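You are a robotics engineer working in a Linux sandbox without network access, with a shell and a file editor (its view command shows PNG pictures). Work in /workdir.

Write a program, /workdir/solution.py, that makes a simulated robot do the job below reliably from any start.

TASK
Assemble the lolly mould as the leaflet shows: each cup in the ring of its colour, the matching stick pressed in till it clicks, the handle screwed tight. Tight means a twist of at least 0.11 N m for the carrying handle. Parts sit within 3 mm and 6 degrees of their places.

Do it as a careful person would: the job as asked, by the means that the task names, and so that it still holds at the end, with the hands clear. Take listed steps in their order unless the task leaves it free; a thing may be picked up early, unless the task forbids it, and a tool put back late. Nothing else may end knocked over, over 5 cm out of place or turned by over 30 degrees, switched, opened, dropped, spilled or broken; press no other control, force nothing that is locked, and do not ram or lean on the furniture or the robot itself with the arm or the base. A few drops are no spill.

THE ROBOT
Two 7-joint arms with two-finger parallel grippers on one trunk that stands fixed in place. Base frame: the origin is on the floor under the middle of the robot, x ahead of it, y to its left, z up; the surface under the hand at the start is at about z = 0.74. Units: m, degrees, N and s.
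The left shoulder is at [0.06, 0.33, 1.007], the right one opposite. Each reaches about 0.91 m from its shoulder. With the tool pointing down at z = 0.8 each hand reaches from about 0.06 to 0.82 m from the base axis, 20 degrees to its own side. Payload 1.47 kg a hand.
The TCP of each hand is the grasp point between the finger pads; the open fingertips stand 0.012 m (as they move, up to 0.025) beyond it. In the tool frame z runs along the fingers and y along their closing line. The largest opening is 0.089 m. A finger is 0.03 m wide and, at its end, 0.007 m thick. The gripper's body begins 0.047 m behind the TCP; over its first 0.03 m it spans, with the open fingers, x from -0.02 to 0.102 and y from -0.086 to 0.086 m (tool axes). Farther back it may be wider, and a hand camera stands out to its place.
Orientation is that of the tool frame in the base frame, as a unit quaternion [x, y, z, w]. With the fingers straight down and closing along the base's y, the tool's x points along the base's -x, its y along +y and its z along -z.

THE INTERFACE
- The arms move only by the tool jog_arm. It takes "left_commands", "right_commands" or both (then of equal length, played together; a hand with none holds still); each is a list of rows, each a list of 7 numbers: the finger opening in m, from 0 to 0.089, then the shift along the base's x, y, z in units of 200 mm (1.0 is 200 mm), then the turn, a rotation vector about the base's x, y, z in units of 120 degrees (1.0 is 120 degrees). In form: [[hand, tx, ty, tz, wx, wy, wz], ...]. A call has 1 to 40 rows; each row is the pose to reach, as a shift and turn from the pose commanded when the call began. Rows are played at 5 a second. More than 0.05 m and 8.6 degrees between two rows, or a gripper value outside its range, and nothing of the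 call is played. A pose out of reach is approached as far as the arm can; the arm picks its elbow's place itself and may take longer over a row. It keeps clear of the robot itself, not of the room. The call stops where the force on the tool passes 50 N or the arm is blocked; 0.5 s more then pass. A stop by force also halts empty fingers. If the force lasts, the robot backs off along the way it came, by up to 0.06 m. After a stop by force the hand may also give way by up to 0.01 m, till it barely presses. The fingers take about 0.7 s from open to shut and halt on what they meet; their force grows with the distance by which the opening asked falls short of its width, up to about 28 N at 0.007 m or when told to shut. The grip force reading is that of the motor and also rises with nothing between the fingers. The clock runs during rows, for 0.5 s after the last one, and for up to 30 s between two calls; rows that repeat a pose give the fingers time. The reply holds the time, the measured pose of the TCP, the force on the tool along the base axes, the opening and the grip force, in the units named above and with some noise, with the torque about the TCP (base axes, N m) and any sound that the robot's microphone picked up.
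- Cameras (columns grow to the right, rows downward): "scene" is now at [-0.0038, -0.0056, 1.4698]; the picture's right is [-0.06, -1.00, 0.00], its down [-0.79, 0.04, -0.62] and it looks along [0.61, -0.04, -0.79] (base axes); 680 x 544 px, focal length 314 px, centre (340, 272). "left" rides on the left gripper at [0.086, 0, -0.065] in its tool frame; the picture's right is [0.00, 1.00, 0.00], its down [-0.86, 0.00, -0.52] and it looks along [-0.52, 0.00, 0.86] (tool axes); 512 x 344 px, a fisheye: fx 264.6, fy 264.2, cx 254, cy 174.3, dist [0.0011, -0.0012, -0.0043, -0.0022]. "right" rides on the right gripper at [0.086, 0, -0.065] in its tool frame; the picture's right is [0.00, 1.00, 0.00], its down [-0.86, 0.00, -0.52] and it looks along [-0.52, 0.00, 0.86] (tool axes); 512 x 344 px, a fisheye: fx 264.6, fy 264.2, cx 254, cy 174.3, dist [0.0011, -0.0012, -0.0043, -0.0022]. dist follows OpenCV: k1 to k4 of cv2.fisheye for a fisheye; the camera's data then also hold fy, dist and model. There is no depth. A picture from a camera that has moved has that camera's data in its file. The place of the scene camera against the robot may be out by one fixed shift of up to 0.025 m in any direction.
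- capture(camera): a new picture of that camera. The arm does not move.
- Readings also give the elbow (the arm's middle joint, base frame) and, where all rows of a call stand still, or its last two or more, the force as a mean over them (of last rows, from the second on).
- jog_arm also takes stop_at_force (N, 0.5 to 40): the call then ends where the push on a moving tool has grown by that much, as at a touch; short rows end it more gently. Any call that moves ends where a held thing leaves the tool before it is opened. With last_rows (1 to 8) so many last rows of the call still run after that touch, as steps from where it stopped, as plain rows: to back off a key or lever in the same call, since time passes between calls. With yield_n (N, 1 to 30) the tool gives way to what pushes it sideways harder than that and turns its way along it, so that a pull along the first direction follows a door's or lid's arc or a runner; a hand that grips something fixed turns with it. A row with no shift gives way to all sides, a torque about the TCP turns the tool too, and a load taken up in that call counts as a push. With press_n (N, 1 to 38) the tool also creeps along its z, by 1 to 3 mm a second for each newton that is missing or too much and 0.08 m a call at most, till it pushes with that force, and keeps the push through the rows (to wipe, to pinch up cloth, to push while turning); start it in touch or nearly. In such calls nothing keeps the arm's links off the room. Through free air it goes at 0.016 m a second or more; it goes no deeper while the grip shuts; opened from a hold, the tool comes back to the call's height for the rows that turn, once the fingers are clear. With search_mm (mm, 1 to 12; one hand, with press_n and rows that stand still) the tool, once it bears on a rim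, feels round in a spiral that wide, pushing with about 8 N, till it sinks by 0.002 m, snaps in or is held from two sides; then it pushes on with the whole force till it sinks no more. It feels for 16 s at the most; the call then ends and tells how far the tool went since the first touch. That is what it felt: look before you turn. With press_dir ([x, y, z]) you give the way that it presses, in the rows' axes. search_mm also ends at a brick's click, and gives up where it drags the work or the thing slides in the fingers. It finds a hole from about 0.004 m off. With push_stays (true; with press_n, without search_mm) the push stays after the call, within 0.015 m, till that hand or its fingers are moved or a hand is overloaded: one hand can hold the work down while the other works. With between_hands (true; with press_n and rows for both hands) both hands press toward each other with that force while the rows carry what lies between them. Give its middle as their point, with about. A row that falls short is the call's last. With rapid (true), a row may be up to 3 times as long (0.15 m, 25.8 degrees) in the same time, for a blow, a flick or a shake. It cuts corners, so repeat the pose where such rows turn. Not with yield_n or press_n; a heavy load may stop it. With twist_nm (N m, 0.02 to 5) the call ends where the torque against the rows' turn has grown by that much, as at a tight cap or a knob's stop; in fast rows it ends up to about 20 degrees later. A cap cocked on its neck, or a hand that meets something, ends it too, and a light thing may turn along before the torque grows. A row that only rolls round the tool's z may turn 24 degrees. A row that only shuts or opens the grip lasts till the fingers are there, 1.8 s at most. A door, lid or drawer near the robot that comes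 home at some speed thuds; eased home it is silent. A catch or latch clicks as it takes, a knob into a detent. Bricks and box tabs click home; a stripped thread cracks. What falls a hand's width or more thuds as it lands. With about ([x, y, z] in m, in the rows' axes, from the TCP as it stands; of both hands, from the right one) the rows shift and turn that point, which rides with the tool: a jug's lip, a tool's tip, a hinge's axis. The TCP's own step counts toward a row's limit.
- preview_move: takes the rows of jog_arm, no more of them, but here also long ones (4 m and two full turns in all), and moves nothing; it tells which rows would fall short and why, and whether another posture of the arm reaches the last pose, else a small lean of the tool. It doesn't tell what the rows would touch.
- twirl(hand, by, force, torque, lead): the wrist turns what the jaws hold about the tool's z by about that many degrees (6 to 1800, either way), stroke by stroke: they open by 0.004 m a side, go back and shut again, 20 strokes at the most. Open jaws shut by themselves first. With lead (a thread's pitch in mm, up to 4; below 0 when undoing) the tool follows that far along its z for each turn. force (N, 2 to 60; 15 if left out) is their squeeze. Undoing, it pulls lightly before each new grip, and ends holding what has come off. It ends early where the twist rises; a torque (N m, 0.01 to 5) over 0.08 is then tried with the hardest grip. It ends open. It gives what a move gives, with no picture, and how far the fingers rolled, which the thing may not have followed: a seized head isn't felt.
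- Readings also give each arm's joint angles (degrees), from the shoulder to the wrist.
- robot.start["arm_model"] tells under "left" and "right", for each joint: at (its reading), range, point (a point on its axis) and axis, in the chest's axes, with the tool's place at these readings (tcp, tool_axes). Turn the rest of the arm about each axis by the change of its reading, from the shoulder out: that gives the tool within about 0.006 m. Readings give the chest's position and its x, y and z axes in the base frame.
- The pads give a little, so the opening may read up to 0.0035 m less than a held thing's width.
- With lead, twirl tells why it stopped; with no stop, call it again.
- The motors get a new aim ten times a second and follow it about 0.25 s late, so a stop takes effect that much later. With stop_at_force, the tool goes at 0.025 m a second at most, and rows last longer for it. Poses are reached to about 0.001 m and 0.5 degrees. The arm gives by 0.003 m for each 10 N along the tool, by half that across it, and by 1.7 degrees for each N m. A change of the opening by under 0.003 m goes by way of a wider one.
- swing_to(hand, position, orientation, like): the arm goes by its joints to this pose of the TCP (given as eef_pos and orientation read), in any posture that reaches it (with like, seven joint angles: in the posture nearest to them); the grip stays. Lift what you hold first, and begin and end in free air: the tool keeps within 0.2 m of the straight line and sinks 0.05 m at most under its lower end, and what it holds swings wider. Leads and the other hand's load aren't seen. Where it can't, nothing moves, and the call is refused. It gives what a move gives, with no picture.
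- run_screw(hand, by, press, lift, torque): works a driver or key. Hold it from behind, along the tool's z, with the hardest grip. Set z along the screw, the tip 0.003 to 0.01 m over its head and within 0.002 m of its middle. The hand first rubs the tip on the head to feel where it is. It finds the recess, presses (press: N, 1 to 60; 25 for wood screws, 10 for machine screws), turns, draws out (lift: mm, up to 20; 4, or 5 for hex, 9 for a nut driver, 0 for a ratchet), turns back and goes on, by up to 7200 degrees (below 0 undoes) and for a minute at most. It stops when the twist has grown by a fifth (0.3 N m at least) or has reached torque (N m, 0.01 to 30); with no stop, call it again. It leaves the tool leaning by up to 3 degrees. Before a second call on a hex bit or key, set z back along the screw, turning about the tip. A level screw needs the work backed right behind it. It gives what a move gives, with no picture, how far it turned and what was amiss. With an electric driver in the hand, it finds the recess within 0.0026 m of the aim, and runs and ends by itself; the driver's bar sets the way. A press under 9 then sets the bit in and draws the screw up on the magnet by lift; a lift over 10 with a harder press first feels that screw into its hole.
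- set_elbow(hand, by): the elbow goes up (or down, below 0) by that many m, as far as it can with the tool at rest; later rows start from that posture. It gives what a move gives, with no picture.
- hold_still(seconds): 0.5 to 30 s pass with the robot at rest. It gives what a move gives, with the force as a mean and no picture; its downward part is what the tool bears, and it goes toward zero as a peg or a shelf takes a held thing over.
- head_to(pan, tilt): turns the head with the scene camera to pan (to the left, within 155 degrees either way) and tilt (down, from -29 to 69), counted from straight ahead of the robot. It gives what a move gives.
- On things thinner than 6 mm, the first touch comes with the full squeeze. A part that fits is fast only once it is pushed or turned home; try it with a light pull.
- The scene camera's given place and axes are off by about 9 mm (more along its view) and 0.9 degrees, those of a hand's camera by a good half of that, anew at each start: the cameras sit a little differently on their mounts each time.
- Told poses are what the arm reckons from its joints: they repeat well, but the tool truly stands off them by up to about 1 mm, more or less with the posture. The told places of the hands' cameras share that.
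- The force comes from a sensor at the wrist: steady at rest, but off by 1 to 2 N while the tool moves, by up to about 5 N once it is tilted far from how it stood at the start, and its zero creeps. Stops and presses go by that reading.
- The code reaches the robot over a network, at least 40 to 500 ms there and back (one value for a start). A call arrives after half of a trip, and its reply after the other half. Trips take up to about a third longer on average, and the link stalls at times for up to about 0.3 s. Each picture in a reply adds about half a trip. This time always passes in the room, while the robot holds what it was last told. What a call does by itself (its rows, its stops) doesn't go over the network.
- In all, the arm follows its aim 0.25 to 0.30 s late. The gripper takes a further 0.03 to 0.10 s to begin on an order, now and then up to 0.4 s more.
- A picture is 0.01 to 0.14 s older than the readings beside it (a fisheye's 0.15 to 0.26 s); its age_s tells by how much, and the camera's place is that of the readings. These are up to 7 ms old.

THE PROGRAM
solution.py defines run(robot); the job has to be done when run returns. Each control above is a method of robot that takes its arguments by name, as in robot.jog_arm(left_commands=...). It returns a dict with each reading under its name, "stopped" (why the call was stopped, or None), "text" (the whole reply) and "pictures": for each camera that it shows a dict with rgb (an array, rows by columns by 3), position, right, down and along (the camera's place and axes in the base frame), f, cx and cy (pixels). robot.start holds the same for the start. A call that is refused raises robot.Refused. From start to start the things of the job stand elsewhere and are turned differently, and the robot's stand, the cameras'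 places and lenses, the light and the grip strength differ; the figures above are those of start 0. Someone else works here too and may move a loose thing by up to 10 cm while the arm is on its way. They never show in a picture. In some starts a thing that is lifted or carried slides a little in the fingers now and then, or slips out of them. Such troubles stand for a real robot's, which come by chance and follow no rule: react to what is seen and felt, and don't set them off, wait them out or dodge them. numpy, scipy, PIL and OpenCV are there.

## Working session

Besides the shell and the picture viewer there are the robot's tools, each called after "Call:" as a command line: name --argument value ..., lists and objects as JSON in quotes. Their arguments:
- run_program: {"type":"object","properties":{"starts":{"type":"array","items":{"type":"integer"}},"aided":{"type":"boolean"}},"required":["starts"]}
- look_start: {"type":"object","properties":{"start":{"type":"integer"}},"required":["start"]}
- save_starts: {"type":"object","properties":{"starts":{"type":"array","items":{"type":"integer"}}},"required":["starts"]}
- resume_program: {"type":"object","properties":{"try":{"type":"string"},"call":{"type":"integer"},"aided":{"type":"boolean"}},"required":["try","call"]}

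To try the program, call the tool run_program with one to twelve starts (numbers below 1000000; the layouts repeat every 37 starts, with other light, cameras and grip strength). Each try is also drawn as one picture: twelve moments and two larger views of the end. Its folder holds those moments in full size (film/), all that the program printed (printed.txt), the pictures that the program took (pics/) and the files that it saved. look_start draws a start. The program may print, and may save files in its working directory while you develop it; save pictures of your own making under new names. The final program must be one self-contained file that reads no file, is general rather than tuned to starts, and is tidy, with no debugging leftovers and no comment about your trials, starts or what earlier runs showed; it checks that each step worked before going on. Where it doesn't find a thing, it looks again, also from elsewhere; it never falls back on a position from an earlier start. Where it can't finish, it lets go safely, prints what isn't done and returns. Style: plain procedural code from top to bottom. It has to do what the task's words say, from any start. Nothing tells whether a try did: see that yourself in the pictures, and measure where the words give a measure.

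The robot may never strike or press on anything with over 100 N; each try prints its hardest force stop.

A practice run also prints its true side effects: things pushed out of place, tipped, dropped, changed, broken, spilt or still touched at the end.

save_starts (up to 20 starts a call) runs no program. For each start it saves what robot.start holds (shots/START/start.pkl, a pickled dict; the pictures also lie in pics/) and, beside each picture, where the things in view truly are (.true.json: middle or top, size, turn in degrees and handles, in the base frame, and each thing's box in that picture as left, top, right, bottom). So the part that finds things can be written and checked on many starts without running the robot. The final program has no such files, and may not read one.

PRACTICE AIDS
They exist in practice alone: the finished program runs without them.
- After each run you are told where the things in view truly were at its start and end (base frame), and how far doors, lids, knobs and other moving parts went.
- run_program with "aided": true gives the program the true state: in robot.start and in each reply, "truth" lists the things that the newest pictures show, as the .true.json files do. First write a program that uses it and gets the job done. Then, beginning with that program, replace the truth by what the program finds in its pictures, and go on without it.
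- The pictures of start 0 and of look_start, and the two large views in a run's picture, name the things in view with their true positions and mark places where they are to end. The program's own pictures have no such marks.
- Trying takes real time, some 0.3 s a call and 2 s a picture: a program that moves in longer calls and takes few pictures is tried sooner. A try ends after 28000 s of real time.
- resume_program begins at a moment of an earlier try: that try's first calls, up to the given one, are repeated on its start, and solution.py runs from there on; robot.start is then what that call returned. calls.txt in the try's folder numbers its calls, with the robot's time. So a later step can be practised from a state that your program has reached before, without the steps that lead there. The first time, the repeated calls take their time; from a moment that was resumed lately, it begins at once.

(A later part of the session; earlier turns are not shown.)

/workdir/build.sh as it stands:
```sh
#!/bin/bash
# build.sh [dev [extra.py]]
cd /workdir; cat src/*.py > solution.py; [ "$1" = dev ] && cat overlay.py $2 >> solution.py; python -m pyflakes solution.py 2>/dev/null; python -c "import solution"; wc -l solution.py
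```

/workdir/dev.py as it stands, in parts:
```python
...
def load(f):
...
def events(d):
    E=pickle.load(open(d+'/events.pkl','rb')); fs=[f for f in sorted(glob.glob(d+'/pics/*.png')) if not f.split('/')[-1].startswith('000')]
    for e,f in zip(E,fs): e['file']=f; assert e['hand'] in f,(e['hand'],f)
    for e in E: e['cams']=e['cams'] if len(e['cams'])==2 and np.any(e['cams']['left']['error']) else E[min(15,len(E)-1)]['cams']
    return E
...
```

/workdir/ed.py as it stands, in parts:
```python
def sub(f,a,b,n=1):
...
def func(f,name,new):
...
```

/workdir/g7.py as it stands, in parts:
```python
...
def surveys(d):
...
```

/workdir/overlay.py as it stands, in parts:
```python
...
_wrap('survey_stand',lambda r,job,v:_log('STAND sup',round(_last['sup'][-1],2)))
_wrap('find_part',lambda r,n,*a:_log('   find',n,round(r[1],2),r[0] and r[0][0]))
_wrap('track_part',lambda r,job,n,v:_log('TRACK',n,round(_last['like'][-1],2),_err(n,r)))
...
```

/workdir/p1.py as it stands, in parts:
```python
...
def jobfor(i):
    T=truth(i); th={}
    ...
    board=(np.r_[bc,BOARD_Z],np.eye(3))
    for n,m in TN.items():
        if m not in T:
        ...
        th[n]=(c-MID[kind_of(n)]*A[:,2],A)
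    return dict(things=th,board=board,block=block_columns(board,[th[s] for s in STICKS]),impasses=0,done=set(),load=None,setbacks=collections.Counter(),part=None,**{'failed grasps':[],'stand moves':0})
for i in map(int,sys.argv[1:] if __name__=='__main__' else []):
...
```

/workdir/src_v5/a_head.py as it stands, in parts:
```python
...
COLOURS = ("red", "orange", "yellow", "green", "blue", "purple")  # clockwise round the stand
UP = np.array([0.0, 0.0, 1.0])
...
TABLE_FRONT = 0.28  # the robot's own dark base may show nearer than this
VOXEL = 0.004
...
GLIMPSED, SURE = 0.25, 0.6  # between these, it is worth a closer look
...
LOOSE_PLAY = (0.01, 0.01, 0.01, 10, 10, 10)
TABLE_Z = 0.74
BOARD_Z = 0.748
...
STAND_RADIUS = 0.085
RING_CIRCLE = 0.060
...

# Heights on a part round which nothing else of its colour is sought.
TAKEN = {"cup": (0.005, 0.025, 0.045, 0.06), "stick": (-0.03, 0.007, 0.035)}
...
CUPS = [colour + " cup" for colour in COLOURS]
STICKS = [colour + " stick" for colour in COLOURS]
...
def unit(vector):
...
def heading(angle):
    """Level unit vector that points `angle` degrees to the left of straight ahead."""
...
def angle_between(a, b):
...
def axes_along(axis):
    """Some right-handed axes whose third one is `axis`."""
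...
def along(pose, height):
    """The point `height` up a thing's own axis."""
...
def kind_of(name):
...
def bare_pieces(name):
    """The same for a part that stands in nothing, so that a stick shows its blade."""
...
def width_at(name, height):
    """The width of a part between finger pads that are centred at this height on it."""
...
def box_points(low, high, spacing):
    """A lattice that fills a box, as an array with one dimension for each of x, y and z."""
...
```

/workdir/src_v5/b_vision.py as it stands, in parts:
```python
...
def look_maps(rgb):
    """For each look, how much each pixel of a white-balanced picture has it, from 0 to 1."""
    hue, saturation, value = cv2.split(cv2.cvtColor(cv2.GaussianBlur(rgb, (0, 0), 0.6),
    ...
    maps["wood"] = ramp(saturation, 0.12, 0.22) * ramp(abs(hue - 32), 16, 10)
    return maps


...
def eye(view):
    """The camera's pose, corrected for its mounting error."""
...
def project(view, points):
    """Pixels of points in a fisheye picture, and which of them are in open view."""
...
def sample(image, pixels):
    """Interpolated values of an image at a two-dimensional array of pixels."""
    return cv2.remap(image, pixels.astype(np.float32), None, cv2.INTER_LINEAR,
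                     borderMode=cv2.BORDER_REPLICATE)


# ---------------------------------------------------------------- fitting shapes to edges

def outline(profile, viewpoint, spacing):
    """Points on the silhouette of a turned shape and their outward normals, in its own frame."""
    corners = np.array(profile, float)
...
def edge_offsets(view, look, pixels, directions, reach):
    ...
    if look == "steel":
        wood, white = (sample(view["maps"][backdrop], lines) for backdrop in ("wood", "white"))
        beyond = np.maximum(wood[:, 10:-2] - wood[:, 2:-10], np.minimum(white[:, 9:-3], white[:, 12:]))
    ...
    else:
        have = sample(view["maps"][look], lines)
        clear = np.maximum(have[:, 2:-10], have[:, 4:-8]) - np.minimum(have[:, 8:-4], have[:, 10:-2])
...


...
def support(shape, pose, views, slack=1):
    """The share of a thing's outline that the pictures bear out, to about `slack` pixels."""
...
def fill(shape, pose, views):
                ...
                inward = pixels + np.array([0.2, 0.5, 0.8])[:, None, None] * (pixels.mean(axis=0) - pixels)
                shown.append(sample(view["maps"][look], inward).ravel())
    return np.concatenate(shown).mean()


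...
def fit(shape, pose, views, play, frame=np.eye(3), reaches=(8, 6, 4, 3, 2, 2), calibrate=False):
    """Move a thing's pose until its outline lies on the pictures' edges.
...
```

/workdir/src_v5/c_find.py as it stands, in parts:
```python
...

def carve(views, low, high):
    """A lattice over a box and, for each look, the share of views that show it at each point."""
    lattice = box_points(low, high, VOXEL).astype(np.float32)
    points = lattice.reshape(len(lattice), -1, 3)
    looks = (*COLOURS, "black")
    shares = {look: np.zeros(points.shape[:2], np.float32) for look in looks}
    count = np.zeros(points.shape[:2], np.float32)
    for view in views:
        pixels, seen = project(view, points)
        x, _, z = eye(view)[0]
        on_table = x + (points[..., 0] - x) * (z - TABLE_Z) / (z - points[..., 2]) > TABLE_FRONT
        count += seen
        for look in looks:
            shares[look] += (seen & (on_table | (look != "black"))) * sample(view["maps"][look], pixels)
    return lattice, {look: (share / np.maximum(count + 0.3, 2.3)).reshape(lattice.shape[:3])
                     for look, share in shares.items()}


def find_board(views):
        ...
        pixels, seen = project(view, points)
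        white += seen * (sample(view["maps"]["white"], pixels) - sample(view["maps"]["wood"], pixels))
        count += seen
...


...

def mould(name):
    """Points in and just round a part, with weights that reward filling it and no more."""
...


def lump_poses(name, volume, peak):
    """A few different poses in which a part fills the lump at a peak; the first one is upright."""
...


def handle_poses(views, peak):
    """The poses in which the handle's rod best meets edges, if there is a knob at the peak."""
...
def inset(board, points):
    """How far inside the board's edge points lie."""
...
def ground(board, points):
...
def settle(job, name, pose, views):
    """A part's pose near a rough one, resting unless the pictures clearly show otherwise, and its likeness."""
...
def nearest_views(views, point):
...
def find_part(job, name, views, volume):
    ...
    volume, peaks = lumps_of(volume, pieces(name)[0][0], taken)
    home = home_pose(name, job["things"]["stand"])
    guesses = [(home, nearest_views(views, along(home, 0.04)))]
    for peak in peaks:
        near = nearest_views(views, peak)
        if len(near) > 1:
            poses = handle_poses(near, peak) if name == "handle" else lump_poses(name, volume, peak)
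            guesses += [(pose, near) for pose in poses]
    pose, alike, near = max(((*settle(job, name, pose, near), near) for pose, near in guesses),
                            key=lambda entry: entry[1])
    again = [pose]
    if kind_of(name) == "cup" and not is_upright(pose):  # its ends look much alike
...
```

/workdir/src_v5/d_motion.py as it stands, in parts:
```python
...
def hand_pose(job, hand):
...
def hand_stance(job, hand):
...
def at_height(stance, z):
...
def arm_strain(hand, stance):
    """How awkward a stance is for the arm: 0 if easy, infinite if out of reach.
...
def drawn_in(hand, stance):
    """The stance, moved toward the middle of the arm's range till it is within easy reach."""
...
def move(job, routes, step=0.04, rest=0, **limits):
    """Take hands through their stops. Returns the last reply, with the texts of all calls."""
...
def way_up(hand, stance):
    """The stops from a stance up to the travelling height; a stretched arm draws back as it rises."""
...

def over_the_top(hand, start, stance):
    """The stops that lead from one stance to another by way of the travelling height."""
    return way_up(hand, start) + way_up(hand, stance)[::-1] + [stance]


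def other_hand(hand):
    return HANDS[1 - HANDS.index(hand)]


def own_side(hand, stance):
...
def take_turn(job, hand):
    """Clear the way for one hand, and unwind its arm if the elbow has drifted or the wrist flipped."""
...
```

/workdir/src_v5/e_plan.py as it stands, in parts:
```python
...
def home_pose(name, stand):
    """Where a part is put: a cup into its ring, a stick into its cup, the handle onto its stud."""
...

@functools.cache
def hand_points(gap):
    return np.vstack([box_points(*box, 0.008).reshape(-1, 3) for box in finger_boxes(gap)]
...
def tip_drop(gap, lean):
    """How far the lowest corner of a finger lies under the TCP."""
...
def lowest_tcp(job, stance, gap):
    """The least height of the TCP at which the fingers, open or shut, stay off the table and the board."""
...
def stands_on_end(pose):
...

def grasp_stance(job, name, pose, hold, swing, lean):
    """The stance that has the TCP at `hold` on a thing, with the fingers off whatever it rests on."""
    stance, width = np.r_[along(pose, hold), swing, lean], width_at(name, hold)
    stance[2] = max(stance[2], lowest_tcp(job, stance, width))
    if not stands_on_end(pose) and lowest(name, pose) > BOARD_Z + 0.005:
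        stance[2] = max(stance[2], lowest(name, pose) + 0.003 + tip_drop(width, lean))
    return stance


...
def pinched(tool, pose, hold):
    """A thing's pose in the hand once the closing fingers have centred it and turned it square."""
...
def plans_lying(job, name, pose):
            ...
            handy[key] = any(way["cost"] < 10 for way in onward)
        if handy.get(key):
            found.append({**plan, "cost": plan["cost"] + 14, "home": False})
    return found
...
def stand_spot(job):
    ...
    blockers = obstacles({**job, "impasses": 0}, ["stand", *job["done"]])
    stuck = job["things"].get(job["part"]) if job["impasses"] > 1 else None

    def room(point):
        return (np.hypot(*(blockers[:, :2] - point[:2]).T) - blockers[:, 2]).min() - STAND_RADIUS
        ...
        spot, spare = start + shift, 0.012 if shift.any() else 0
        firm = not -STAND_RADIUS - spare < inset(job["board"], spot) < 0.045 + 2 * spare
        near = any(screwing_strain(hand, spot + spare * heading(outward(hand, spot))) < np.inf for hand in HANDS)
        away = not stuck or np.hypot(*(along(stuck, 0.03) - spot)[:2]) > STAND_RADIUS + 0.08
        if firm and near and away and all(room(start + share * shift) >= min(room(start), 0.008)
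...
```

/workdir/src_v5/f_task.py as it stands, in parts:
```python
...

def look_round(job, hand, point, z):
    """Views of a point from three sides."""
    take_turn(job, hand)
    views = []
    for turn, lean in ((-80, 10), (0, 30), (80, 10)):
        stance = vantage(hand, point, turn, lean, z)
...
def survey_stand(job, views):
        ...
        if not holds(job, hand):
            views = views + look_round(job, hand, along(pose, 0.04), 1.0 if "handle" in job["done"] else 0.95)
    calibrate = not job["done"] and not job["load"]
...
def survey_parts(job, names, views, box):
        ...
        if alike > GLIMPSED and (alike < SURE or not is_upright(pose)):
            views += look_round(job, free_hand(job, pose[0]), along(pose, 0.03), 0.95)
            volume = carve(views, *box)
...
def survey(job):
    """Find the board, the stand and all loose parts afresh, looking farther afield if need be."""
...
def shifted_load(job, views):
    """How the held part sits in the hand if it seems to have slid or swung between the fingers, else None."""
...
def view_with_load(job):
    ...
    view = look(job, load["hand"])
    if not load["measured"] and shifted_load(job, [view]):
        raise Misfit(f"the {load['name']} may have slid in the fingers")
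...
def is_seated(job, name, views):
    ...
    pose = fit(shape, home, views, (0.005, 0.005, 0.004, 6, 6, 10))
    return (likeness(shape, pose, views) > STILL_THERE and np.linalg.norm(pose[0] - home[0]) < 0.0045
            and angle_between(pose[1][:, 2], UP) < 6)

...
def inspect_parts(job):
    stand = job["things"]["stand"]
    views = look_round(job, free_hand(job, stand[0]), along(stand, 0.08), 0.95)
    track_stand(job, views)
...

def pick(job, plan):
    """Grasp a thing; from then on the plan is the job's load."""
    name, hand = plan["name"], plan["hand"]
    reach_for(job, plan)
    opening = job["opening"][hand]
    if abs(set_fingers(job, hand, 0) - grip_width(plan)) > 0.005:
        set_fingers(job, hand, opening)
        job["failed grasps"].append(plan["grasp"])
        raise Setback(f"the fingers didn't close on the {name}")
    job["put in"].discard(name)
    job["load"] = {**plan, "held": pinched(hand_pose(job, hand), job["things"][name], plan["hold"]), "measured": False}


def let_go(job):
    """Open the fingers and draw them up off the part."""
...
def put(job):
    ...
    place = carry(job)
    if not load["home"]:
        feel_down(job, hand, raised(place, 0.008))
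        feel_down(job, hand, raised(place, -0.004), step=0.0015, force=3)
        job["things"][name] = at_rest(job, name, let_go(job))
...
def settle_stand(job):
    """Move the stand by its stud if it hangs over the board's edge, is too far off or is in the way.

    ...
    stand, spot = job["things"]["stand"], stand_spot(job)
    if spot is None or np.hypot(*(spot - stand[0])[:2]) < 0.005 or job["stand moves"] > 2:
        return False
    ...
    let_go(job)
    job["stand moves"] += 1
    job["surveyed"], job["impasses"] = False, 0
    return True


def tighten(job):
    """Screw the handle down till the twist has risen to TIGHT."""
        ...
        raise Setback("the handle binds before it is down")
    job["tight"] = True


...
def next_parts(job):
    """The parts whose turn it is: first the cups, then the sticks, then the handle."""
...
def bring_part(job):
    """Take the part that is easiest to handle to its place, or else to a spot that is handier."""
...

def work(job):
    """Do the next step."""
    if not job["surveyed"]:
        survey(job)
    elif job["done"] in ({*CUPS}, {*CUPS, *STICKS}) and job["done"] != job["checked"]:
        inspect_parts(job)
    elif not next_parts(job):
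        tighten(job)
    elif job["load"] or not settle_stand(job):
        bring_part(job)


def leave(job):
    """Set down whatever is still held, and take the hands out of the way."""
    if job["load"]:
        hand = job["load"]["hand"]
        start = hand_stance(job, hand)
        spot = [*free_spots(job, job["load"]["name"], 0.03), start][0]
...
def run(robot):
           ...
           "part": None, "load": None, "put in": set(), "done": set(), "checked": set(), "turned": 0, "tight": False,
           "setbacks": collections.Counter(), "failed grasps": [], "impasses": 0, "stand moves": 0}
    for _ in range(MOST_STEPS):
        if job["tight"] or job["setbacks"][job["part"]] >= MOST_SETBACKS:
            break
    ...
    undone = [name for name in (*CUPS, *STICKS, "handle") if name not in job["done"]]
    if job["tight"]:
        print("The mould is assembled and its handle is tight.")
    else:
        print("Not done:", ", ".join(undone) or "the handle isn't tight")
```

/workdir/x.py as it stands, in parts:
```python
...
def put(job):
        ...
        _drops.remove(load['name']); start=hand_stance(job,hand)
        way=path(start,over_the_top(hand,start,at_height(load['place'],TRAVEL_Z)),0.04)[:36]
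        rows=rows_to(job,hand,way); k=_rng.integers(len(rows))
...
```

```bash
cd /workdir && sed -i "s/_wrap('find_part',lambda r,n,\*a:/_wrap('find_part',lambda r,job,n,*a:/" overlay.py && ls -la --time-style=full-iso runs/016_start55 | cut -c24-; tail -n 4 runs/016_start55/calls.txt | cut -c1-200; ls --time-style=full-iso -l runs/016_start55/pics | tail -n 3 | cut -c24-; for s in 48 52 57 61 59 42 53 37 38 39 44; do echo -n "$s "; stat -c '%y' runs/016_start$s/log.txt | cut -c12-19; done | tr '\n' ' '; free -g | head -2
```

```text
nt    4096 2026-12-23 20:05:00.468884008 +0000 .
nt    4096 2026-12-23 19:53:47.392859408 +0000 ..
nt     698 1970-01-01 00:00:00.000000000 +0000 calls.txt
nt   53801 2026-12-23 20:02:19.720769087 +0000 events.pkl
nt    4096 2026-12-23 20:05:00.280884002 +0000 film
nt 1231204 1970-01-01 00:00:00.000000000 +0000 film.png
nt  105211 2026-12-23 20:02:19.720769087 +0000 log.txt
nt    4096 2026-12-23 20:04:42.036883335 +0000 pics
nt       0 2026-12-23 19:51:46.892855004 +0000 printed.txt
nt   87669 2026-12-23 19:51:46.363545598 +0000 solution.py
36 101.6 s jog_arm
37 101.7 s capture
38 105.1 s jog_arm
39 105.2 s capture
t 260850 1970-01-01 00:00:00.000000000 +0000 048_right.png
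t    279 1970-01-01 00:00:00.000000000 +0000 050_right.json
t 259342 1970-01-01 00:00:00.000000000 +0000 050_right.png
48 21:47:46 52 21:54:02 57 20:48:33 61 20:42:54 59 21:52:47 42 21:13:07 53 20:46:16 37 22:37:43 38 21:01:02 39 21:46:10 44 20:51:16                total        used        free      shared  buff/cache   available
Mem:               3           0           3           0           0           3
```

```bash
cd /workdir && for s in 48 52 57 61 59 42 53 37 38 39 44; do python - runs/016_start$s/log.txt <<'EOF'
import sys,re
f=sys.argv[1]; out=[]; skip=False
for l in open(f):
    if l.startswith("   find {'robot'"): skip=True; continue
    if skip and (l.startswith('       [') or l.startswith('      [')): 
        m=re.search(r"'stand moves': \d+\} (\S+) (\[.*\])",l)
        if m: out.append(f'   find ? {m[1]} {m[2]}\n')
        continue
    skip=False; out.append(l.replace('np.float64',''))
open(f,'w').write(''.join(out))
EOF
done; grep -h "^WORK" runs/016_start57/log.txt | tail -1; grep -E "^(LOAD|PLAN|SETBACK|TRACK|DROP)|^    blue stick" runs/016_start42/log.txt | awk '/DROP blue/{f=1} f' | head -22 | cut -c1-330
```

```text
WORK BGOPRYbghopry cpu 268
DROP blue stick [ 0.5888 -0.1159  1.     25.2593 -0.1772]
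SETBACK the blue stick slipped out of the fingers last like 0.7594671505989868 sup 0.7594671505989868
    blue stick [ 0.5422 -0.1268  0.771 ] tilt 110.3 ERR [ 1.2  1.2 -0. ] ttilt 109
PLAN 0 None
PLAN 0 None
PLAN 15 {'cost': (18.99), 'name': 'blue stick', 'hand': 'left', 'grasp': array([  0.5534,  -0.1626,   0.7849, -72.6439,  10.    ]), 'hold': -0.04, 'misfits': 0, 'place': array([  0.6339,   0.2037,   0.7836, -12.4074,   8.6811]), 'goal': (array([0.56 , 0.22 , 0.748]), -109), 'home': False}
TRACK blue stick 0.87 [ 0.542  -0.1266  0.7694] tilt 109.6 ERR [ 1.   1.4 -1.6] ttilt 109
LOAD 1 blue stick like 0.09 0.09 prior [0.5973 0.2118 0.9875] tilt 108.1 ERR [-1.7  0.8 -1.5] ttilt 108
LOAD 1 blue stick like 0.09 0.09 prior [0.5966 0.2113 0.802 ] tilt 109.1 ERR [-1.4  0.3 -2. ] ttilt 109
PLAN 3 None
PLAN 3 None
PLAN 76 {'cost': (14.0), 'name': 'blue stick', 'hand': 'left', 'grasp': array([  0.5565,   0.221 ,   0.775 , -12.7741,   0.    ]), 'hold': 0.044, 'misfits': 0, 'place': array([  0.5563,   0.2208,   0.775 , -12.4074,  -0.0681]), 'goal': (array([0.56 , 0.22 , 0.748]), -109), 'home': False}
TRACK blue stick 0.93 [0.598  0.2118 0.7692] tilt 108.7 ERR [ 0.   1.8 -1.8] ttilt 109
LOAD 1 blue stick like 0.76 0.9 prior [0.5973 0.2114 0.9934] tilt 108.6 ERR [-0.7  0.4 -1.6] ttilt 109
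LOAD 1 blue stick like 0.75 0.93 prior [0.5966 0.2112 0.8028] tilt 109.0 ERR [1.6 0.2 1.8] ttilt 106 | SHIFT [-2.2 -0.9  2.3] [0.5947 0.2126 0.8005] tilt 107.2 ERR [-0.3  1.6 -0.5] ttilt 106
SETBACK the blue stick may have slid in the fingers last like 0.9272330502472534 sup 0.37728378039555843
LOAD 2 blue stick like 0.81 0.85 prior [0.4323 0.0306 1.014 ] tilt 108.5 ERR [ 1.3 -0.4  2. ] ttilt 105
PLAN 0 None
PLAN 0 None
PLAN 0 None
PLAN 0 None
PLAN 0 None
```

```bash
cd /workdir && grep -E "^(PLAN|SETBACK|DROP)|preview|^    blue stick" runs/016_start42/log.txt | awk '/DROP blue/{f=1} f' | sed -n '8,45p' | grep -v "PLAN 0 None" | sed "s/'name': 'blue stick', //; s/array//g; s/  */ /g" | cut -c1-260
```

```text
PLAN 15 {'cost': (18.99), 'hand': 'left', 'grasp': ([ 0.5534, -0.1626, 0.7849, -72.6439, 10. ]), 'hold': -0.04, 'misfits': 0, 'place': ([ 0.6339, 0.2037, 0.7836, -12.4074, 8.6811]), 'goal': (([0.56 , 0.22 , 0.748]), -109), 'home': False}
 #335 preview ['right_commands'] right hand would fall short: row 8, 9, 10, 11 (row 8: the arm is stretched; short by 0.016 m and 20.0 degrees; another posture of the arm reaches the last pose)
 #336 preview ['right_commands'] right hand would fall short: row 8, 9, 10, 11 (row 8: the arm is stretched; short by 0.016 m and 20.0 degrees; another posture of the arm reaches the last pose)
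 #337 preview ['right_commands'] right hand would fall short: row 8, 9, 10, 11 (row 8: the arm is stretched; short by 0.014 m and 20.0 degrees; another posture of the arm reaches the last pose)
 #338 preview ['right_commands'] right hand would fall short: row 8, 9, 10, 11 (row 8: the arm is stretched; short by 0.014 m and 20.0 degrees; another posture of the arm reaches the last pose)
 #339 preview ['right_commands'] right hand would fall short: row 9, 10, 11 (row 9: the arm is stretched; short by 0.025 m and 35.0 degrees; another posture of the arm reaches the last pose)
 #340 preview ['right_commands'] right hand would fall short: row 9, 10, 11 (row 9: the arm is stretched; short by 0.025 m and 35.0 degrees; another posture of the arm reaches the last pose)
PLAN 3 None
 #341 preview ['right_commands'] right hand would fall short: row 8, 9, 10, 11 (row 8: the arm is stretched; short by 0.016 m and 20.0 degrees; another posture of the arm reaches the last pose)
 #342 preview ['right_commands'] right hand would fall short: row 8, 9, 10, 11 (row 8: the arm is stretched; short by 0.016 m and 20.0 degrees; another posture of the arm reaches the last pose)
 #343 preview ['right_commands'] right hand would fall short: row 8, 9, 10, 11 (row 8: the arm is stretched; short by 0.014 m and 20.0 degrees; another posture of the arm reaches the last pose)
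 #344 preview ['right_commands'] right hand would fall short: row 8, 9, 10, 11 (row 8: the arm is stretched; short by 0.014 m and 20.0 degrees; another posture of the arm reaches the last pose)
 #345 preview ['right_commands'] right hand would fall short: row 9, 10, 11, 12 (row 9: the arm is stretched; short by 0.025 m and 35.0 degrees; another posture of the arm reaches the last pose)
 #346 preview ['right_commands'] right hand would fall short: row 9, 10, 11 (row 9: the arm is stretched; short by 0.025 m and 35.0 degrees; another posture of the arm reaches the last pose)
PLAN 3 None
 #347 preview ['right_commands'] right hand would fall short: row 8, 9, 10, 11 (row 8: the arm is stretched; short by 0.016 m and 20.0 degrees; another posture of the arm reaches the last pose)
 #348 preview ['right_commands'] right hand would fall short: row 8, 9, 10, 11 (row 8: the arm is stretched; short by 0.016 m and 20.0 degrees; another posture of the arm reaches the last pose)
 #349 preview ['right_commands'] right hand would fall short: row 8, 9, 10, 11 (row 8: the arm is stretched; short by 0.014 m and 20.0 degrees; another posture of the arm reaches the last pose)
 #350 preview ['right_commands'] right hand would fall short: row 8, 9, 10, 11 (row 8: the arm is stretched; short by 0.014 m and 20.0 degrees; another posture of the arm reaches the last pose)
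 #351 preview ['right_commands'] right hand would fall short: row 9, 10, 11 (row 9: the arm is stretched; short by 0.025 m and 35.0 degrees; another posture of the arm reaches the last pose)
 #352 preview ['right_commands'] right hand would fall short: row 9, 10, 11 (row 9: the arm is stretched; short by 0.025 m and 35.0 degrees; another posture of the arm reaches the last pose)
 #353 preview ['left_commands'] every row is in reach
 #354 preview ['left_commands'] every row is in reach
PLAN 76 {'cost': (14.0), 'hand': 'left', 'grasp': ([ 0.5565, 0.221 , 0.775 , -12.7741, 0. ]), 'hold': 0.044, 'misfits': 0, 'place': ([ 0.5563, 0.2208, 0.775 , -12.4074, -0.0681]), 'goal': (([0.56 , 0.22 , 0.748]), -109), 'home': False}
SETBACK the blue stick may have slid in the fingers last like 0.9272330502472534 sup 0.37728378039555843
 #371 preview ['left_commands'] every row is in reach
PLAN 3 {'cost': (14.01), 'hand': 'left', 'grasp': ([ 0.3901, 0.0306, 1.0202, -0.0005, -0.2292]), 'hold': 0.044, 'misfits': 1, 'place': ([0.5556, 0.2198, 0.7765, 2.5926, 0.3042]), 'goal': (([0.56 , 0.22 , 0.748]), -109), 'home': False, 'measured': True}
 #382 preview ['right_commands'] right hand would fall short: row 8, 9, 10, 11 (row 8: the arm is stretched; short by 0.015 m and 18.0 degrees; another posture of the arm reaches the last pose)
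 #383 preview ['right_commands'] right hand would fall short: row 8, 9, 10, 11 (row 8: the arm is stretched; short by 0.015 m and 18.0 degrees; another posture of the arm reaches the last pose)
 #384 preview ['right_commands'] right hand would fall short: row 8, 9, 10, 11 (row 8: the arm is stretched; short by 0.014 m and 18.0 degrees; another posture of the arm reaches the last pose)
 #385 preview ['right_commands'] right hand would fall short: row 8, 9, 10, 11 (row 8: the arm is stretched; short by 0.014 m and 18.0 degrees; another posture of the arm reaches the last pose)
PLAN 2 None
```

```bash
cd /workdir && echo --- 48; grep -E "^(PLAN|SETBACK|DROP|SEATED green stick|LOAD 2)|^    (handle|green stick)|snap" runs/016_start48/log.txt | awk '/DROP handle/{f=1} f' | grep -v "PLAN 0 None" | sed "s/array//g; s/  */ /g; s/last like.*//; s/'misfits.*'home'/home/" | cut -c1-175 | head -48
```

```text
--- 48
DROP handle [ 0.6535 0.031 1. 16.3101 24.0954]
SETBACK the handle slipped out of the fingers 
SEATED green stick True 0.6 [ 1. -2.4 0.8] [ 0.6539 -0.0315 0.8318] tilt 3.2 ERR [ 0.9 -0.5 -0.2] ttilt 3
SEATED green stick True 0.57 [ 1. -2.4 0.9] [ 0.6539 -0.0316 0.8319] tilt 3.2 ERR [ 0.9 -0.6 -0.1] ttilt 3
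 green stick [ 0.6529 -0.0291 0.831 ] tilt 0.2 ERR [-0.1 1.9 -1. ] ttilt 3
 handle [ 0.5968 -0.0172 0.8202] tilt 15.7 ERR [-41.2 -7.2 -15.8] ttilt 51
PLAN 18 {'cost': (5.51), 'name': 'handle', 'hand': 'right', 'grasp': ([ 0.6081, -0.0237, 0.8664, -45.3151, 0. ]), 'hold': 0.102, home: True}
SETBACK the fingers met something on their way to the handle 
SEATED green stick True 0.59 [ 1.2 -2.4 1. ] [ 0.6541 -0.0315 0.832 ] tilt 2.7 ERR [ 0.1 -0.5 -0. ] ttilt 3
SEATED green stick True 0.55 [ 1.3 -2.5 1.1] [ 0.6542 -0.0316 0.8321] tilt 2.6 ERR [ 0.2 -0.6 0.1] ttilt 3
 green stick [ 0.6529 -0.0291 0.831 ] tilt 0.2 ERR [-1.1 1.9 -1. ] ttilt 3
SETBACK the handle isn't seen 
SEATED green stick True 0.58 [ 1.1 -2.5 0.9] [ 0.6541 -0.0316 0.8319] tilt 3.0 ERR [ 0.1 -0.6 -0.1] ttilt 3
SEATED green stick True 0.55 [ 1.2 -2.5 0.8] [ 0.6542 -0.0315 0.8318] tilt 3.1 ERR [ 0.2 -0.5 -0.2] ttilt 3
 green stick [ 0.653 -0.0291 0.831 ] tilt 0.2 ERR [-1. 1.9 -1. ] ttilt 3
 handle [ 0.597 -0.0172 0.8198] tilt 15.9 ERR [-41. -7.2 -16.2] ttilt 52
PLAN 216 {'cost': (6.76), 'name': 'handle', 'hand': 'right', 'grasp': ([ 0.6083, -0.0239, 0.866 , 134.132 , 0. ]), 'hold': 0.102, home: True}
SETBACK the fingers met something on their way to the handle 
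SEATED green stick True 0.58 [ 1.3 -2.5 0.9] [ 0.6543 -0.0316 0.8319] tilt 2.7 ERR [ 0.3 -0.6 -1.1] ttilt 3
 green stick [ 0.653 -0.0291 0.831 ] tilt 0.2 ERR [-1. 1.9 -2. ] ttilt 3
 handle [ 0.6392 -0.0101 0.8348] tilt 51.2 ERR [ 1.2 -0.1 -1.2] ttilt 52
SETBACK no way was found to bring in the handle 
SEATED green stick True 0.6 [ 1.3 -2.3 1.4] [ 0.6543 -0.0315 0.8324] tilt 2.6 ERR [ 0.3 -0.5 -0.6] ttilt 3
SEATED green stick True 0.54 [ 1.3 -2.4 1.5] [ 0.6543 -0.0316 0.8325] tilt 3.0 ERR [ 0.3 -0.6 -0.5] ttilt 3
 green stick [ 0.653 -0.0291 0.831 ] tilt 0.2 ERR [-1. 1.9 -2. ] ttilt 3
 handle [ 0.6023 -0.0229 0.8174] tilt 7.1 ERR [-35.7 -12.9 -18.6] ttilt 52
PLAN 36 {'cost': (1.46), 'name': 'handle', 'hand': 'left', 'grasp': ([ 0.6092, -0.0239, 0.8733, -48.3128, 12. ]), 'hold': (0.11027239375755238), home: True}
SETBACK the handle may have slid in the fingers 
LOAD 2 handle like 0.04 0.19 prior [0.3707 0.0303 0.9605] tilt 17.9 ERR [-19.3 -29.7 -10.5] ttilt 43
PLAN 3 {'cost': (3.82), 'name': 'handle', 'hand': 'left', 'grasp': ([0.3903, 0.0305, 1.0197, 0.3434, 0.3434]), 'hold': (0.11027239375755238), home: True, 'measured': True}
SETBACK the handle didn't go in 
LOAD 2 handle like 0.04 0.15 prior [0.3703 0.0296 0.9611] tilt 18.0 ERR [-18.7 -29.4 -10.9] ttilt 43
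PLAN 18 {'cost': (5.31), 'name': 'handle', 'hand': 'left', 'grasp': ([0.39 , 0.03 , 1.0203, 0.3433, 0.2285]), 'hold': (0.11027239375755238), home: False, 'measured': True}
PLAN 483 {'cost': (0.34), 'name': 'handle', 'hand': 'left', 'grasp': ([ 0.44 , -0.0006, 0.8503, -11.0283, 12. ]), 'hold': (0.11027239375755238), home: True}
SETBACK the handle isn't where it was 
SEATED green stick False 0.46 [ 3.2 -6.9 1.9] [ 0.6561 -0.0362 0.8329] tilt 1.6 ERR [ 1.1 -1.2 -1.1] ttilt 14
 green stick [ 0.6555 -0.0353 0.8344] tilt 13.9 ERR [ 0.5 -0.3 0.4] ttilt 14
 handle [0.4521 0.0485 0.7504] tilt 83.9 ERR [ 1.1 0.5 -1.6] ttilt 85
PLAN 300 {'cost': (1.1), 'name': 'green stick', 'hand': 'left', 'grasp': ([ 0.6608, -0.0444, 0.8771, -59.8569, 15. ]), 'hold': 0.044, home: True}
SETBACK the green stick didn't click and is to be gripped anew 
 green stick [ 0.6547 -0.0346 0.8352] tilt 0.0 ERR [ 0.7 -0.6 -0.8] ttilt 8
 handle [0.4522 0.0486 0.7508] tilt 83.9 ERR [ 1.2 0.6 -1.2] ttilt 85
PLAN 292 {'cost': (0.34), 'name': 'green stick', 'hand': 'right', 'grasp': ([ 0.6547, -0.0346, 0.8748, -3.5839, 12. ]), 'hold': (0.039557335377038705), home: True}
SETBACK the green stick didn't click and is to be gripped anew 
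 green stick [ 0.6551 -0.0347 0.8353] tilt 0.0 ERR [ 1.1 -0.7 -0.7] ttilt 8
 handle [0.452 0.0485 0.7502] tilt 84.0 ERR [ 1. 0.5 -1.8] ttilt 85
PLAN 286 {'cost': (0.34), 'name': 'green stick', 'hand': 'right', 'grasp': ([ 0.6551, -0.0347, 0.8748, -3.6081, 12. ]), 'hold': (0.039557335377038705), home: True}
SETBACK the green stick may have slid in the fingers 
```

```bash
cd /workdir && cat > rg.py <<'EOF'
import sys
from g7 import surveys
for d in sys.argv[1:]: print(d,surveys('runs/'+d)[1])
EOF
python rg.py 016_start59 016_start52 016_start48; grep -E "^(PLAN|SETBACK|DROP)|^    handle|   find" runs/016_start52/log.txt | awk '/DROP handle/{f=1} f' | grep -v "PLAN 0 None" | sed "s/array//g; s/  */ /g; s/last like.*//; s/'misfits.*'home'/home/" | cut -c1-200 | head -24;  grep -E "^(DROP)|   find" runs/016_start59/log.txt | awk '/DROP green/{f=1} f' | head -12
```

```text
DROP handle [ 0.6602 -0.0748 1. 23.0346 11.975 ]
SETBACK the handle slipped out of the fingers 
 find ? 0.39 [ 0.6542 -0.1078 0.802 ]
 find ? 0.41 [ 0.649 -0.0975 0.7983]
 handle [ 0.6886 -0.0724 0.825 ] tilt 60.3 ERR [-0.4 3.6 -6. ] ttilt 68
SETBACK no way was found to bring in the handle 
 find ? 0.37 [ 0.6446 -0.0957 0.8037]
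 find ? 0.4 [ 0.654 -0.1075 0.8023]
 find ? 0.4 [ 0.654 -0.1075 0.8023]
 find ? 0.42 [ 0.6539 -0.1074 0.8025]
 handle [ 0.6907 -0.0768 0.8274] tilt 62.5 ERR [ 1.7 -0.8 -3.6] ttilt 68
SETBACK no way was found to bring in the handle 
 find ? 0.39 [ 0.6543 -0.1078 0.8016]
 find ? 0.49 [ 0.6487 -0.1062 0.8103]
 handle [ 0.6885 -0.0762 0.831 ] tilt 67.4 ERR [-0.5 -0.2 -0. ] ttilt 68
PLAN 1 {'cost': (5.45), 'name': 'stand', 'hand': 'right', 'hold': (0.09477225575051662), 'grasp': ([ 0.6602, -0.0749, 0.8428, 128.0312, 12. ]), 'place': ([ 0.5902, 0.0551, 0.8428, 128.0312, 12. ])}
SETBACK the fingers met something on their way to the stand 
 find ? 0.39 [ 0.6536 -0.1076 0.8028]
 find ? 0.48 [ 0.6482 -0.1061 0.8111]
 handle [ 0.6883 -0.076 0.8313] tilt 68.0 ERR [-0.7 -0. 0.3] ttilt 68
PLAN 1 {'cost': (5.62), 'name': 'stand', 'hand': 'right', 'hold': (0.09477225575051662), 'grasp': ([ 0.6603, -0.0748, 0.8428, 128.0366, 12. ]), 'place': ([ 0.5903, 0.0552, 0.8428, 128.0366, 12. ])}
SETBACK the fingers met something on their way to the stand 
 find ? 0.38 [ 0.6538 -0.1077 0.8023]
 find ? 0.39 [ 0.6537 -0.1075 0.8026]
DROP green stick [  0.6682  -0.2192   1.     -30.981   24.0463]
   find ? 0.29 [ 0.7138 -0.0386  0.8309]
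   find ? 0.35 [ 0.6449 -0.1811  0.7827]
   find ? 0.89 [ 0.5636 -0.388   0.7479]
   find ? 0.31 [ 0.7198 -0.0364  0.8171]
   find ? 0.27 [ 0.7213 -0.0379  0.8125]
   find ? 0.27 [ 0.7213 -0.0379  0.8125]
   find ? 0.36 [ 0.7168 -0.0352  0.7671]
   find ? 0.33 [ 0.6436 -0.1794  0.7807]
   find ? 0.36 [ 0.7139 -0.0385  0.8309]
   find ? 0.82 [ 0.5635 -0.3876  0.7479]
   find ? 0.36 [ 0.7139 -0.0385  0.8309]Traceback (most recent call last):
  File "/workdir/rg.py", line 3, in <module>
    for d in sys.argv[1:]: print(d,surveys('runs/'+d)[1])
                                   ~~~~~~~^^^^^^^^^^^
  File "/workdir/g7.py", line 8, in surveys
    E=events(d); n=0; a=None; out=[]
  File "/workdir/dev.py", line 22, in events
    for e,f in zip(E,fs): e['file']=f; assert e['hand'] in f,(e['hand'],f)
                                              ^^^^^^^^^^^^^^
AssertionError: ('left', 'runs/016_start59/pics/1001_right.png')
```

```bash
cd /workdir && sed -i "s/sorted(glob.glob(d+'\/pics\/\*.png'))/sorted(glob.glob(d+'\/pics\/*.png'),key=lambda f:int(f.split('\/')[-1].split('_')[0]))/" dev.py && python rg.py 016_start59 016_start52 016_start48 | cut -c1-260
```

```text
016_start59 [(0, 14), (15, 29), (30, 47), (79, 90), (101, 136), (136, 171), (171, 206), (206, 241), (241, 276), (276, 308), (308, 343), (343, 378), (378, 413), (413, 448)]
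016_start52 [(0, 20), (25, 42), (65, 82), (94, 111), (112, 129), (129, 146), (146, 163), (164, 181), (181, 198), (198, 215), (225, 242), (242, 274), (274, 291), (292, 309), (310, 342), (343, 360), (361, 396), (396, 413), (413, 448), (448, 483), (483, 518), (51
016_start48 [(0, 20), (21, 41), (66, 80), (84, 95), (118, 150), (151, 186), (186, 218), (219, 236), (236, 268), (279, 299), (302, 322), (325, 345), (351, 371), (377, 397)]
```

```bash
cd /workdir && python h3.py 016_start59:101:121:green_stick 016_start52:225:242:handle 016_start48:118:138:handle && python h4.py 016_start59:101:121:green_stick 2>&1 | head -3
```

```text
runs/016_start59 green stick {'centre': [0.642, -0.188, 0.793], 'size': [0.042, 0.042, 0.102], 'yaw': -163.0, 'tilt': 147}
runs/016_start52 handle {'centre': [0.689, -0.076, 0.831], 'size': [0.03, 0.03, 0.108], 'yaw': 123.0, 'tilt': 68}
runs/016_start48 handle {'centre': [0.638, -0.01, 0.836], 'size': [0.03, 0.03, 0.108], 'yaw': 22.0, 'tilt': 51}
runs/016_start59 green stick 147 bearing 84.0
   true: like 0.59 sup 0.59 fill 0.77 [0.5 0.8 0. ] 146.0
   true: like 0.7 sup 0.7 fill 0.81 [0.9 1.  0. ] 147.0
```

View /workdir/t.png

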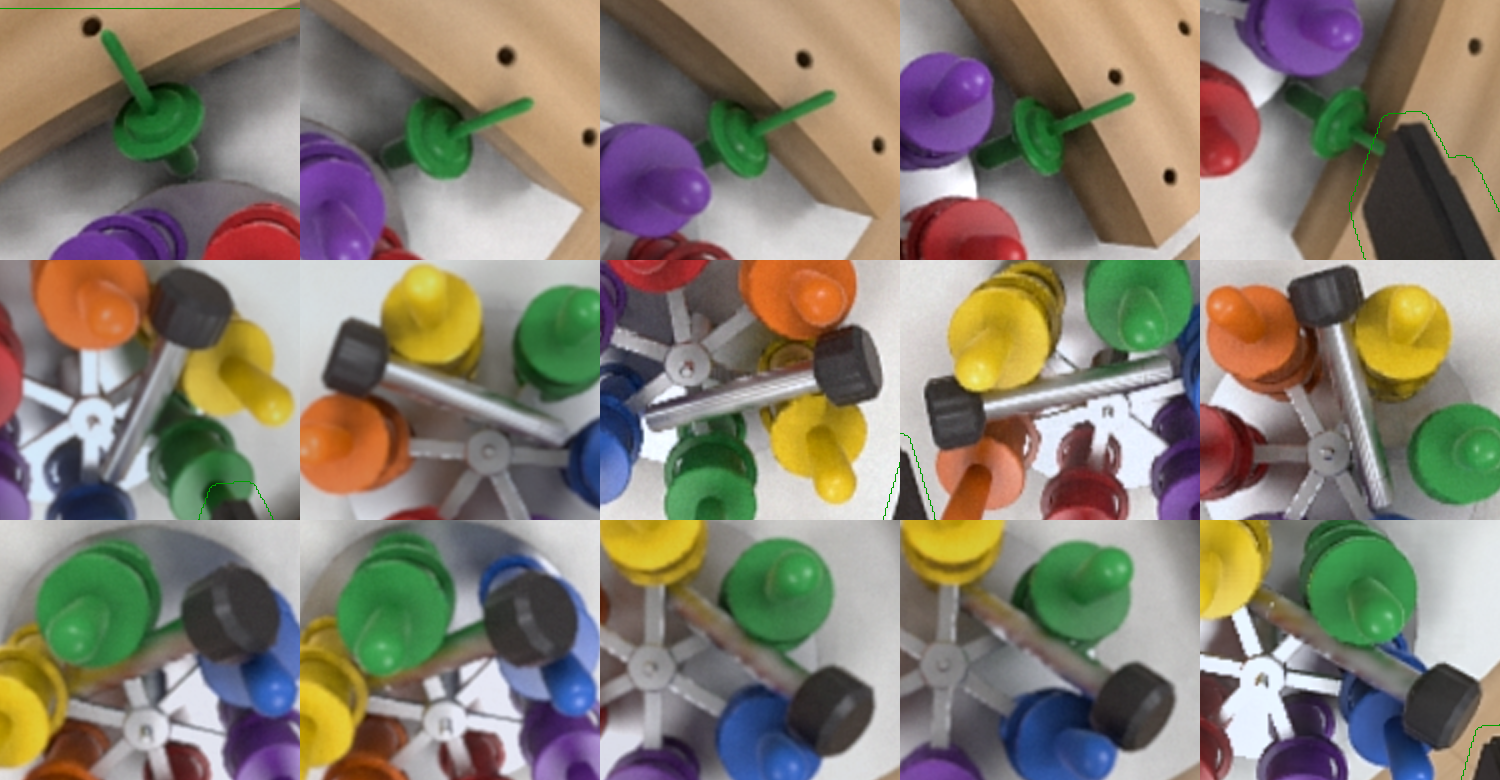

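```bash
cd /workdir && cat > ch11.py <<'EOF'
from ed import *
# --- memory
sub('b','''    """For each look, how much each pixel of a white-balanced picture has it, from 0 to 1."""''','''    """For each look, how much each pixel of a white-balanced picture has it, from 0 to 255."""''')
sub('b','''    return maps
''','''    return {look: (255 * share).round().astype(np.uint8) for look, share in maps.items()}
''')
sub('b','''                     borderMode=cv2.BORDER_REPLICATE)
''','''                     borderMode=cv2.BORDER_REPLICATE)


def shows(view, look, pixels):
    """How much these pixels have a look, from 0 to 1."""
    return sample(view["maps"][look], pixels) / np.float32(255)
''')
sub('b','sample(view["maps"][backdrop], lines)','shows(view, backdrop, lines)')
sub('b','have = sample(view["maps"][look], lines)','have = shows(view, look, lines)')
sub('b','sample(view["maps"][look], inward)','shows(view, look, inward)')
sub('c','(sample(view["maps"]["white"], pixels) - sample(view["maps"]["wood"], pixels))','(shows(view, "white", pixels) - shows(view, "wood", pixels))')
func('c','carve','''
def carve(views, low, high):
    """A lattice over a box and, for each look, the share of views that show it at each point."""
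    lattice = box_points(low, high, VOXEL).astype(np.float32)
    shares = {look: np.zeros(lattice.shape[:3], np.float32) for look in (*COLOURS, "black")}
    for k, points in enumerate(lattice):
        count = np.zeros(points.shape[:2])
        for view in views:
            pixels, seen = project(view, points)
            x, _, z = eye(view)[0]
            on_table = x + (points[..., 0] - x) * (z - TABLE_Z) / (z - points[..., 2]) > TABLE_FRONT
            count += seen
            for look, share in shares.items():
                share[k] += (seen & on_table if look == "black" else seen) * shows(view, look, pixels)
        for share in shares.values():
            share[k] /= np.maximum(count + 0.3, 2.3)
    return lattice, shares
''')
# --- two-stage search
func('c','lump_poses','''
def lump_poses(name, volume, peak, directions):
    """For each direction, the pose in which a part best fills the lump at a peak; the best ones first."""
    if name == "handle":
        return [(peak - 0.098 * unit(direction), axes_along(direction)) for direction in directions]
    lattice, share = volume
    points, weights = mould(name)
    middle = np.average(points[:, 2], weights=weights.clip(0)) * UP
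    places = peak + box_points((-0.014, -0.014, -0.021), (0.014, 0.014, 0.014), 0.007).reshape(-1, 3)
    rated = []
    for axes in map(axes_along, directions):
        cells = ((places[:, None] + (points - middle) @ axes.T - lattice[0, 0, 0]) / VOXEL).round()
        cells = cells.astype(int).clip(0, np.array(lattice.shape[:3]) - 1)
        scores = share[cells[..., 0], cells[..., 1], cells[..., 2]] ** 2 @ weights
        rated.append((scores.max(), (places[scores.argmax()] - axes @ middle, axes)))
    return [pose for _, pose in sorted(rated, key=lambda entry: -entry[0])]
''')
func('c','handle_poses','''
def fallen_poses(name, volume, peak, views):
    """The few poses, of any direction, in which a part at a peak best meets the pictures' edges."""
    shape, slopes = bare_pieces(name), SLOPES[kind_of(name)]
    step = 6 if name == "handle" else 20
    directions = [-UP] + [heading(turn) + slope * UP for slope in slopes for turn in range(0, 360, step)]
    if name == "handle":  # its knob is the lump, and tells nothing of its direction
        knob = fit(shape[:1], (peak - 0.098 * UP, np.eye(3)), views, (0.01, 0.01, 0.01, 0.1, 0.1, 0.1))
        directions *= bool(support(shape[:1], knob, views, slack=3) > 0.4)
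        poses = [pose for pose in lump_poses(name, volume, along(knob, 0.098), directions)
                 if pose[0][2] > TABLE_Z - 0.008]
    else:
        poses = [fit(shape, pose, views, LOOSE_PLAY, reaches=(16, 11, 7))
                 for pose in lump_poses(name, volume, peak, directions)[:30]]
    return sorted(poses, key=lambda pose: -support(shape, pose, views, slack=3))[:4]
''')
sub('c','''    home = home_pose(name, job["things"]["stand"])
    guesses = [(home, nearest_views(views, along(home, 0.04)))]
    for peak in peaks:
        near = nearest_views(views, peak)
        if len(near) > 1:
            poses = handle_poses(near, peak) if name == "handle" else lump_poses(name, volume, peak)
            guesses += [(pose, near) for pose in poses]
    pose, alike, near = max(((*settle(job, name, pose, near), near) for pose, near in guesses),
                            key=lambda entry: entry[1])
''','''    lumps = [(peak, near) for peak in peaks if len(near := nearest_views(views, peak)) > 1]
    home = home_pose(name, job["things"]["stand"])
    guesses = [(home, nearest_views(views, along(home, 0.04)))]
    guesses += [(lump_poses(name, volume, peak, [UP])[0], near) for peak, near in lumps]
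    found = [(*settle(job, name, pose, near), near) for pose, near in guesses]
    for peak, near in lumps:
        if max(alike for _, alike, _ in found) < SURE + 0.1:
            found += [(*settle(job, name, pose, near), near) for pose in fallen_poses(name, volume, peak, near)]
    pose, alike, near = max(found, key=lambda entry: entry[1])
''')
sub('c','''def mould(name):''','''@functools.cache
def mould(name):''')
sub('a','''# Heights on a part round which''','''# Slopes of its axis at which a fallen part is sought.
SLOPES = {"cup": (-2, 0.06, 0.7, 2), "stick": (-3, -1.3, -0.7, -0.36, 0.36, 1, 3), "handle": (0.09, 0.45, 0.9, 1.4, 2.5)}

# Heights on a part round which''')
# --- travel
func('d','over_the_top','''
def over_the_top(hand, start, stance):
    """The stops that lead from one stance to another by way of the travelling height, all within reach."""
    up, down = way_up(hand, start), way_up(hand, stance)[::-1]
    across = np.linspace(up[-1], down[0], 6)[1:-1]
    if all(arm_strain(hand, stop) < np.inf for stop in across):
        return [*up, *down, stance]
    return [*up, *(drawn_in(hand, stop) for stop in across), *down, stance]
''')
# --- planning
func('e','grasp_stance','''
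def grasp_stance(job, name, pose, hold, swing, lean):
    """The stance that has the TCP at `hold` on a thing, with the fingers off whatever it rests on."""
    stance, width = np.r_[along(pose, hold), swing, lean], width_at(name, hold)
    if not stands_on_end(pose) and stance[2] > BOARD_Z + 0.045:
        stance[2] += max(0, tip_drop(width, lean) - 0.009 - 0.016 * pose[1][2, 2] ** 2)
    return at_height(stance, max(stance[2], lowest_tcp(job, stance, width)))
''')
sub('e','''        if handy.get(key):
''','''        if handy.get(key) and not any(np.linalg.norm(laid[0] - other[0]) < 0.04 and laid[1][:, 2] @ other[1][:, 2] > 0.9
                                      for other in [pose, *job["unhandy"]]):
''')
sub('e','''    stuck = job["things"].get(job["part"]) if job["impasses"] > 1 else None
''','''    stuck = job["things"].get(job["part"]) if job["impasses"] > 1 else None
    gap = np.hypot(*(along(stuck, 0.03) - start)[:2]) if stuck else 0
''')
sub('e','''        firm = not -STAND_RADIUS - spare < inset(job["board"], spot) < 0.045 + 2 * spare
''','''        firm = (not -STAND_RADIUS - spare < inset(job["board"], spot) < 0.045 + 2 * spare
                and ground(job["board"], spot) == ground(job["board"], start))
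''')
sub('e','''        away = not stuck or np.hypot(''','''        away = gap < RING_CIRCLE or np.hypot(''')
sub('f','''    """Move the stand by its stud if''','''    """Slide the stand by its stud if''')
sub('f','''    pick(job, plan)
    start = hand_stance(job, hand)
    high = max(start[2], plan["place"][2]) + 0.014
    move(job, {hand: [at_height(start, high), at_height(plan["place"], high)]}, step=0.008)
    move(job, {hand: [at_height(hand_stance(job, hand), plan["place"][2])]}, step=0.003, rest=2)
    let_go(job)
    job["stand moves"] += 1
''','''    job["stand moves"] += 1
    pick(job, plan)
    move(job, {hand: [at_height(plan["place"], hand_stance(job, hand)[2])]}, step=0.005, rest=2, stop_at_force=15)
    let_go(job)
''')
sub('f','''job["stand moves"] > 2''','''job["stand moves"] > 4''')
sub('f','''    job["load"] = {**plan, "held": pinched(hand_pose(job, hand), job["things"][name], plan["hold"]), "measured": False}
''','''    job["load"] = {**plan, "held": pinched(hand_pose(job, hand), job["things"][name], plan["hold"]), "measured": False}
''')
sub('f','''    if not load["measured"] and shifted_load(job, [view]):''','''    if load["goal"][1] == 0 and not load["measured"] and shifted_load(job, [view]):''')
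sub('f','''    if not load["home"]:
        feel_down''','''    if not load["home"]:
        job["unhandy"].append(job["things"][name])
        feel_down''')
# --- checks
sub('f','''np.linalg.norm(pose[0] - home[0]) < 0.0045
            and angle_between(pose[1][:, 2], UP) < 6)''','''np.linalg.norm(pose[0] - home[0]) < 0.003
            and angle_between(pose[1][:, 2], UP) < 5)''')
sub('f','''def look_round(job, hand, point, z):
    """Views of a point from three sides."""
    take_turn(job, hand)
    views = []
''','''def look_round(job, hand, point):
    """Views of a point from three sides."""
    take_turn(job, hand)
    views, z = [], 1.0 if "handle" in job["done"] else 0.95
''')
sub('f',''', along(pose, 0.04), 1.0 if "handle" in job["done"] else 0.95)''',''', along(pose, 0.04))''')
sub('f',''', along(pose, 0.03), 0.95)''',''', along(pose, 0.03))''')
sub('f',''', along(stand, 0.08), 0.95)''',''', along(stand, 0.08))''')
sub('f','''    job["tight"] = True
''','''    job["tight"], job["checked"] = True, set()
''')
func('f','work','''
def work(job):
    """Do the next step."""
    stage_is_over = job["done"] in ({*CUPS}, {*CUPS, *STICKS}) or (job["tight"] and not next_parts(job))
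    if not job["surveyed"]:
        survey(job)
    elif stage_is_over and job["done"] != job["checked"]:
        inspect_parts(job)
    elif not next_parts(job):
        tighten(job)
    elif job["load"] or not settle_stand(job):
        bring_part(job)


def is_finished(job):
    return job["tight"] and job["checked"] == {*CUPS, *STICKS, "handle"}
''')
sub('f','''        if job["tight"] or job["setbacks"]''','''        if is_finished(job) or job["setbacks"]''')
sub('f','''    if job["tight"]:
        print("The mould''','''    if is_finished(job):
        print("The mould''')
sub('f','''", ".join(undone) or "the handle isn't tight")''','''", ".join(undone) or ("the last check" if job["tight"] else "tightening the handle"))''')
sub('f','''"failed grasps": [], "impasses": 0, "stand moves": 0}''','''"failed grasps": [], "unhandy": [], "impasses": 0, "stand moves": 0}''')
EOF
python ch11.py && sed -i "s/'failed grasps':\[\],/'failed grasps':[],'unhandy':[],/" p1.py && ./build.sh && sed -i "s/        fl=\[round.*$//" g7.py && time /usr/bin/time -v python g7.py runs/016_start59:1,5,6 runs/014_start24:2,3,4 runs/014_start20:4 runs/014_start22:4 runs/016_start52:11,12 runs/016_start48:5,7 runs/014_start11:2,4 runs/014_start5:3 runs/016_start44:1 2>&1 | grep -vE "^\s+(Command|User|System|Percent|Elapsed|Average|Major|Minor|Volunt|Invol|Swaps|File|Socket|Signals|Page|Exit)" | cut -c1-150
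```

```text
1769 solution.py
bash: line 349: /usr/bin/time: No such file or directory
real	0m0.005s
user	0m0.008s
sys	0m0.001s
```

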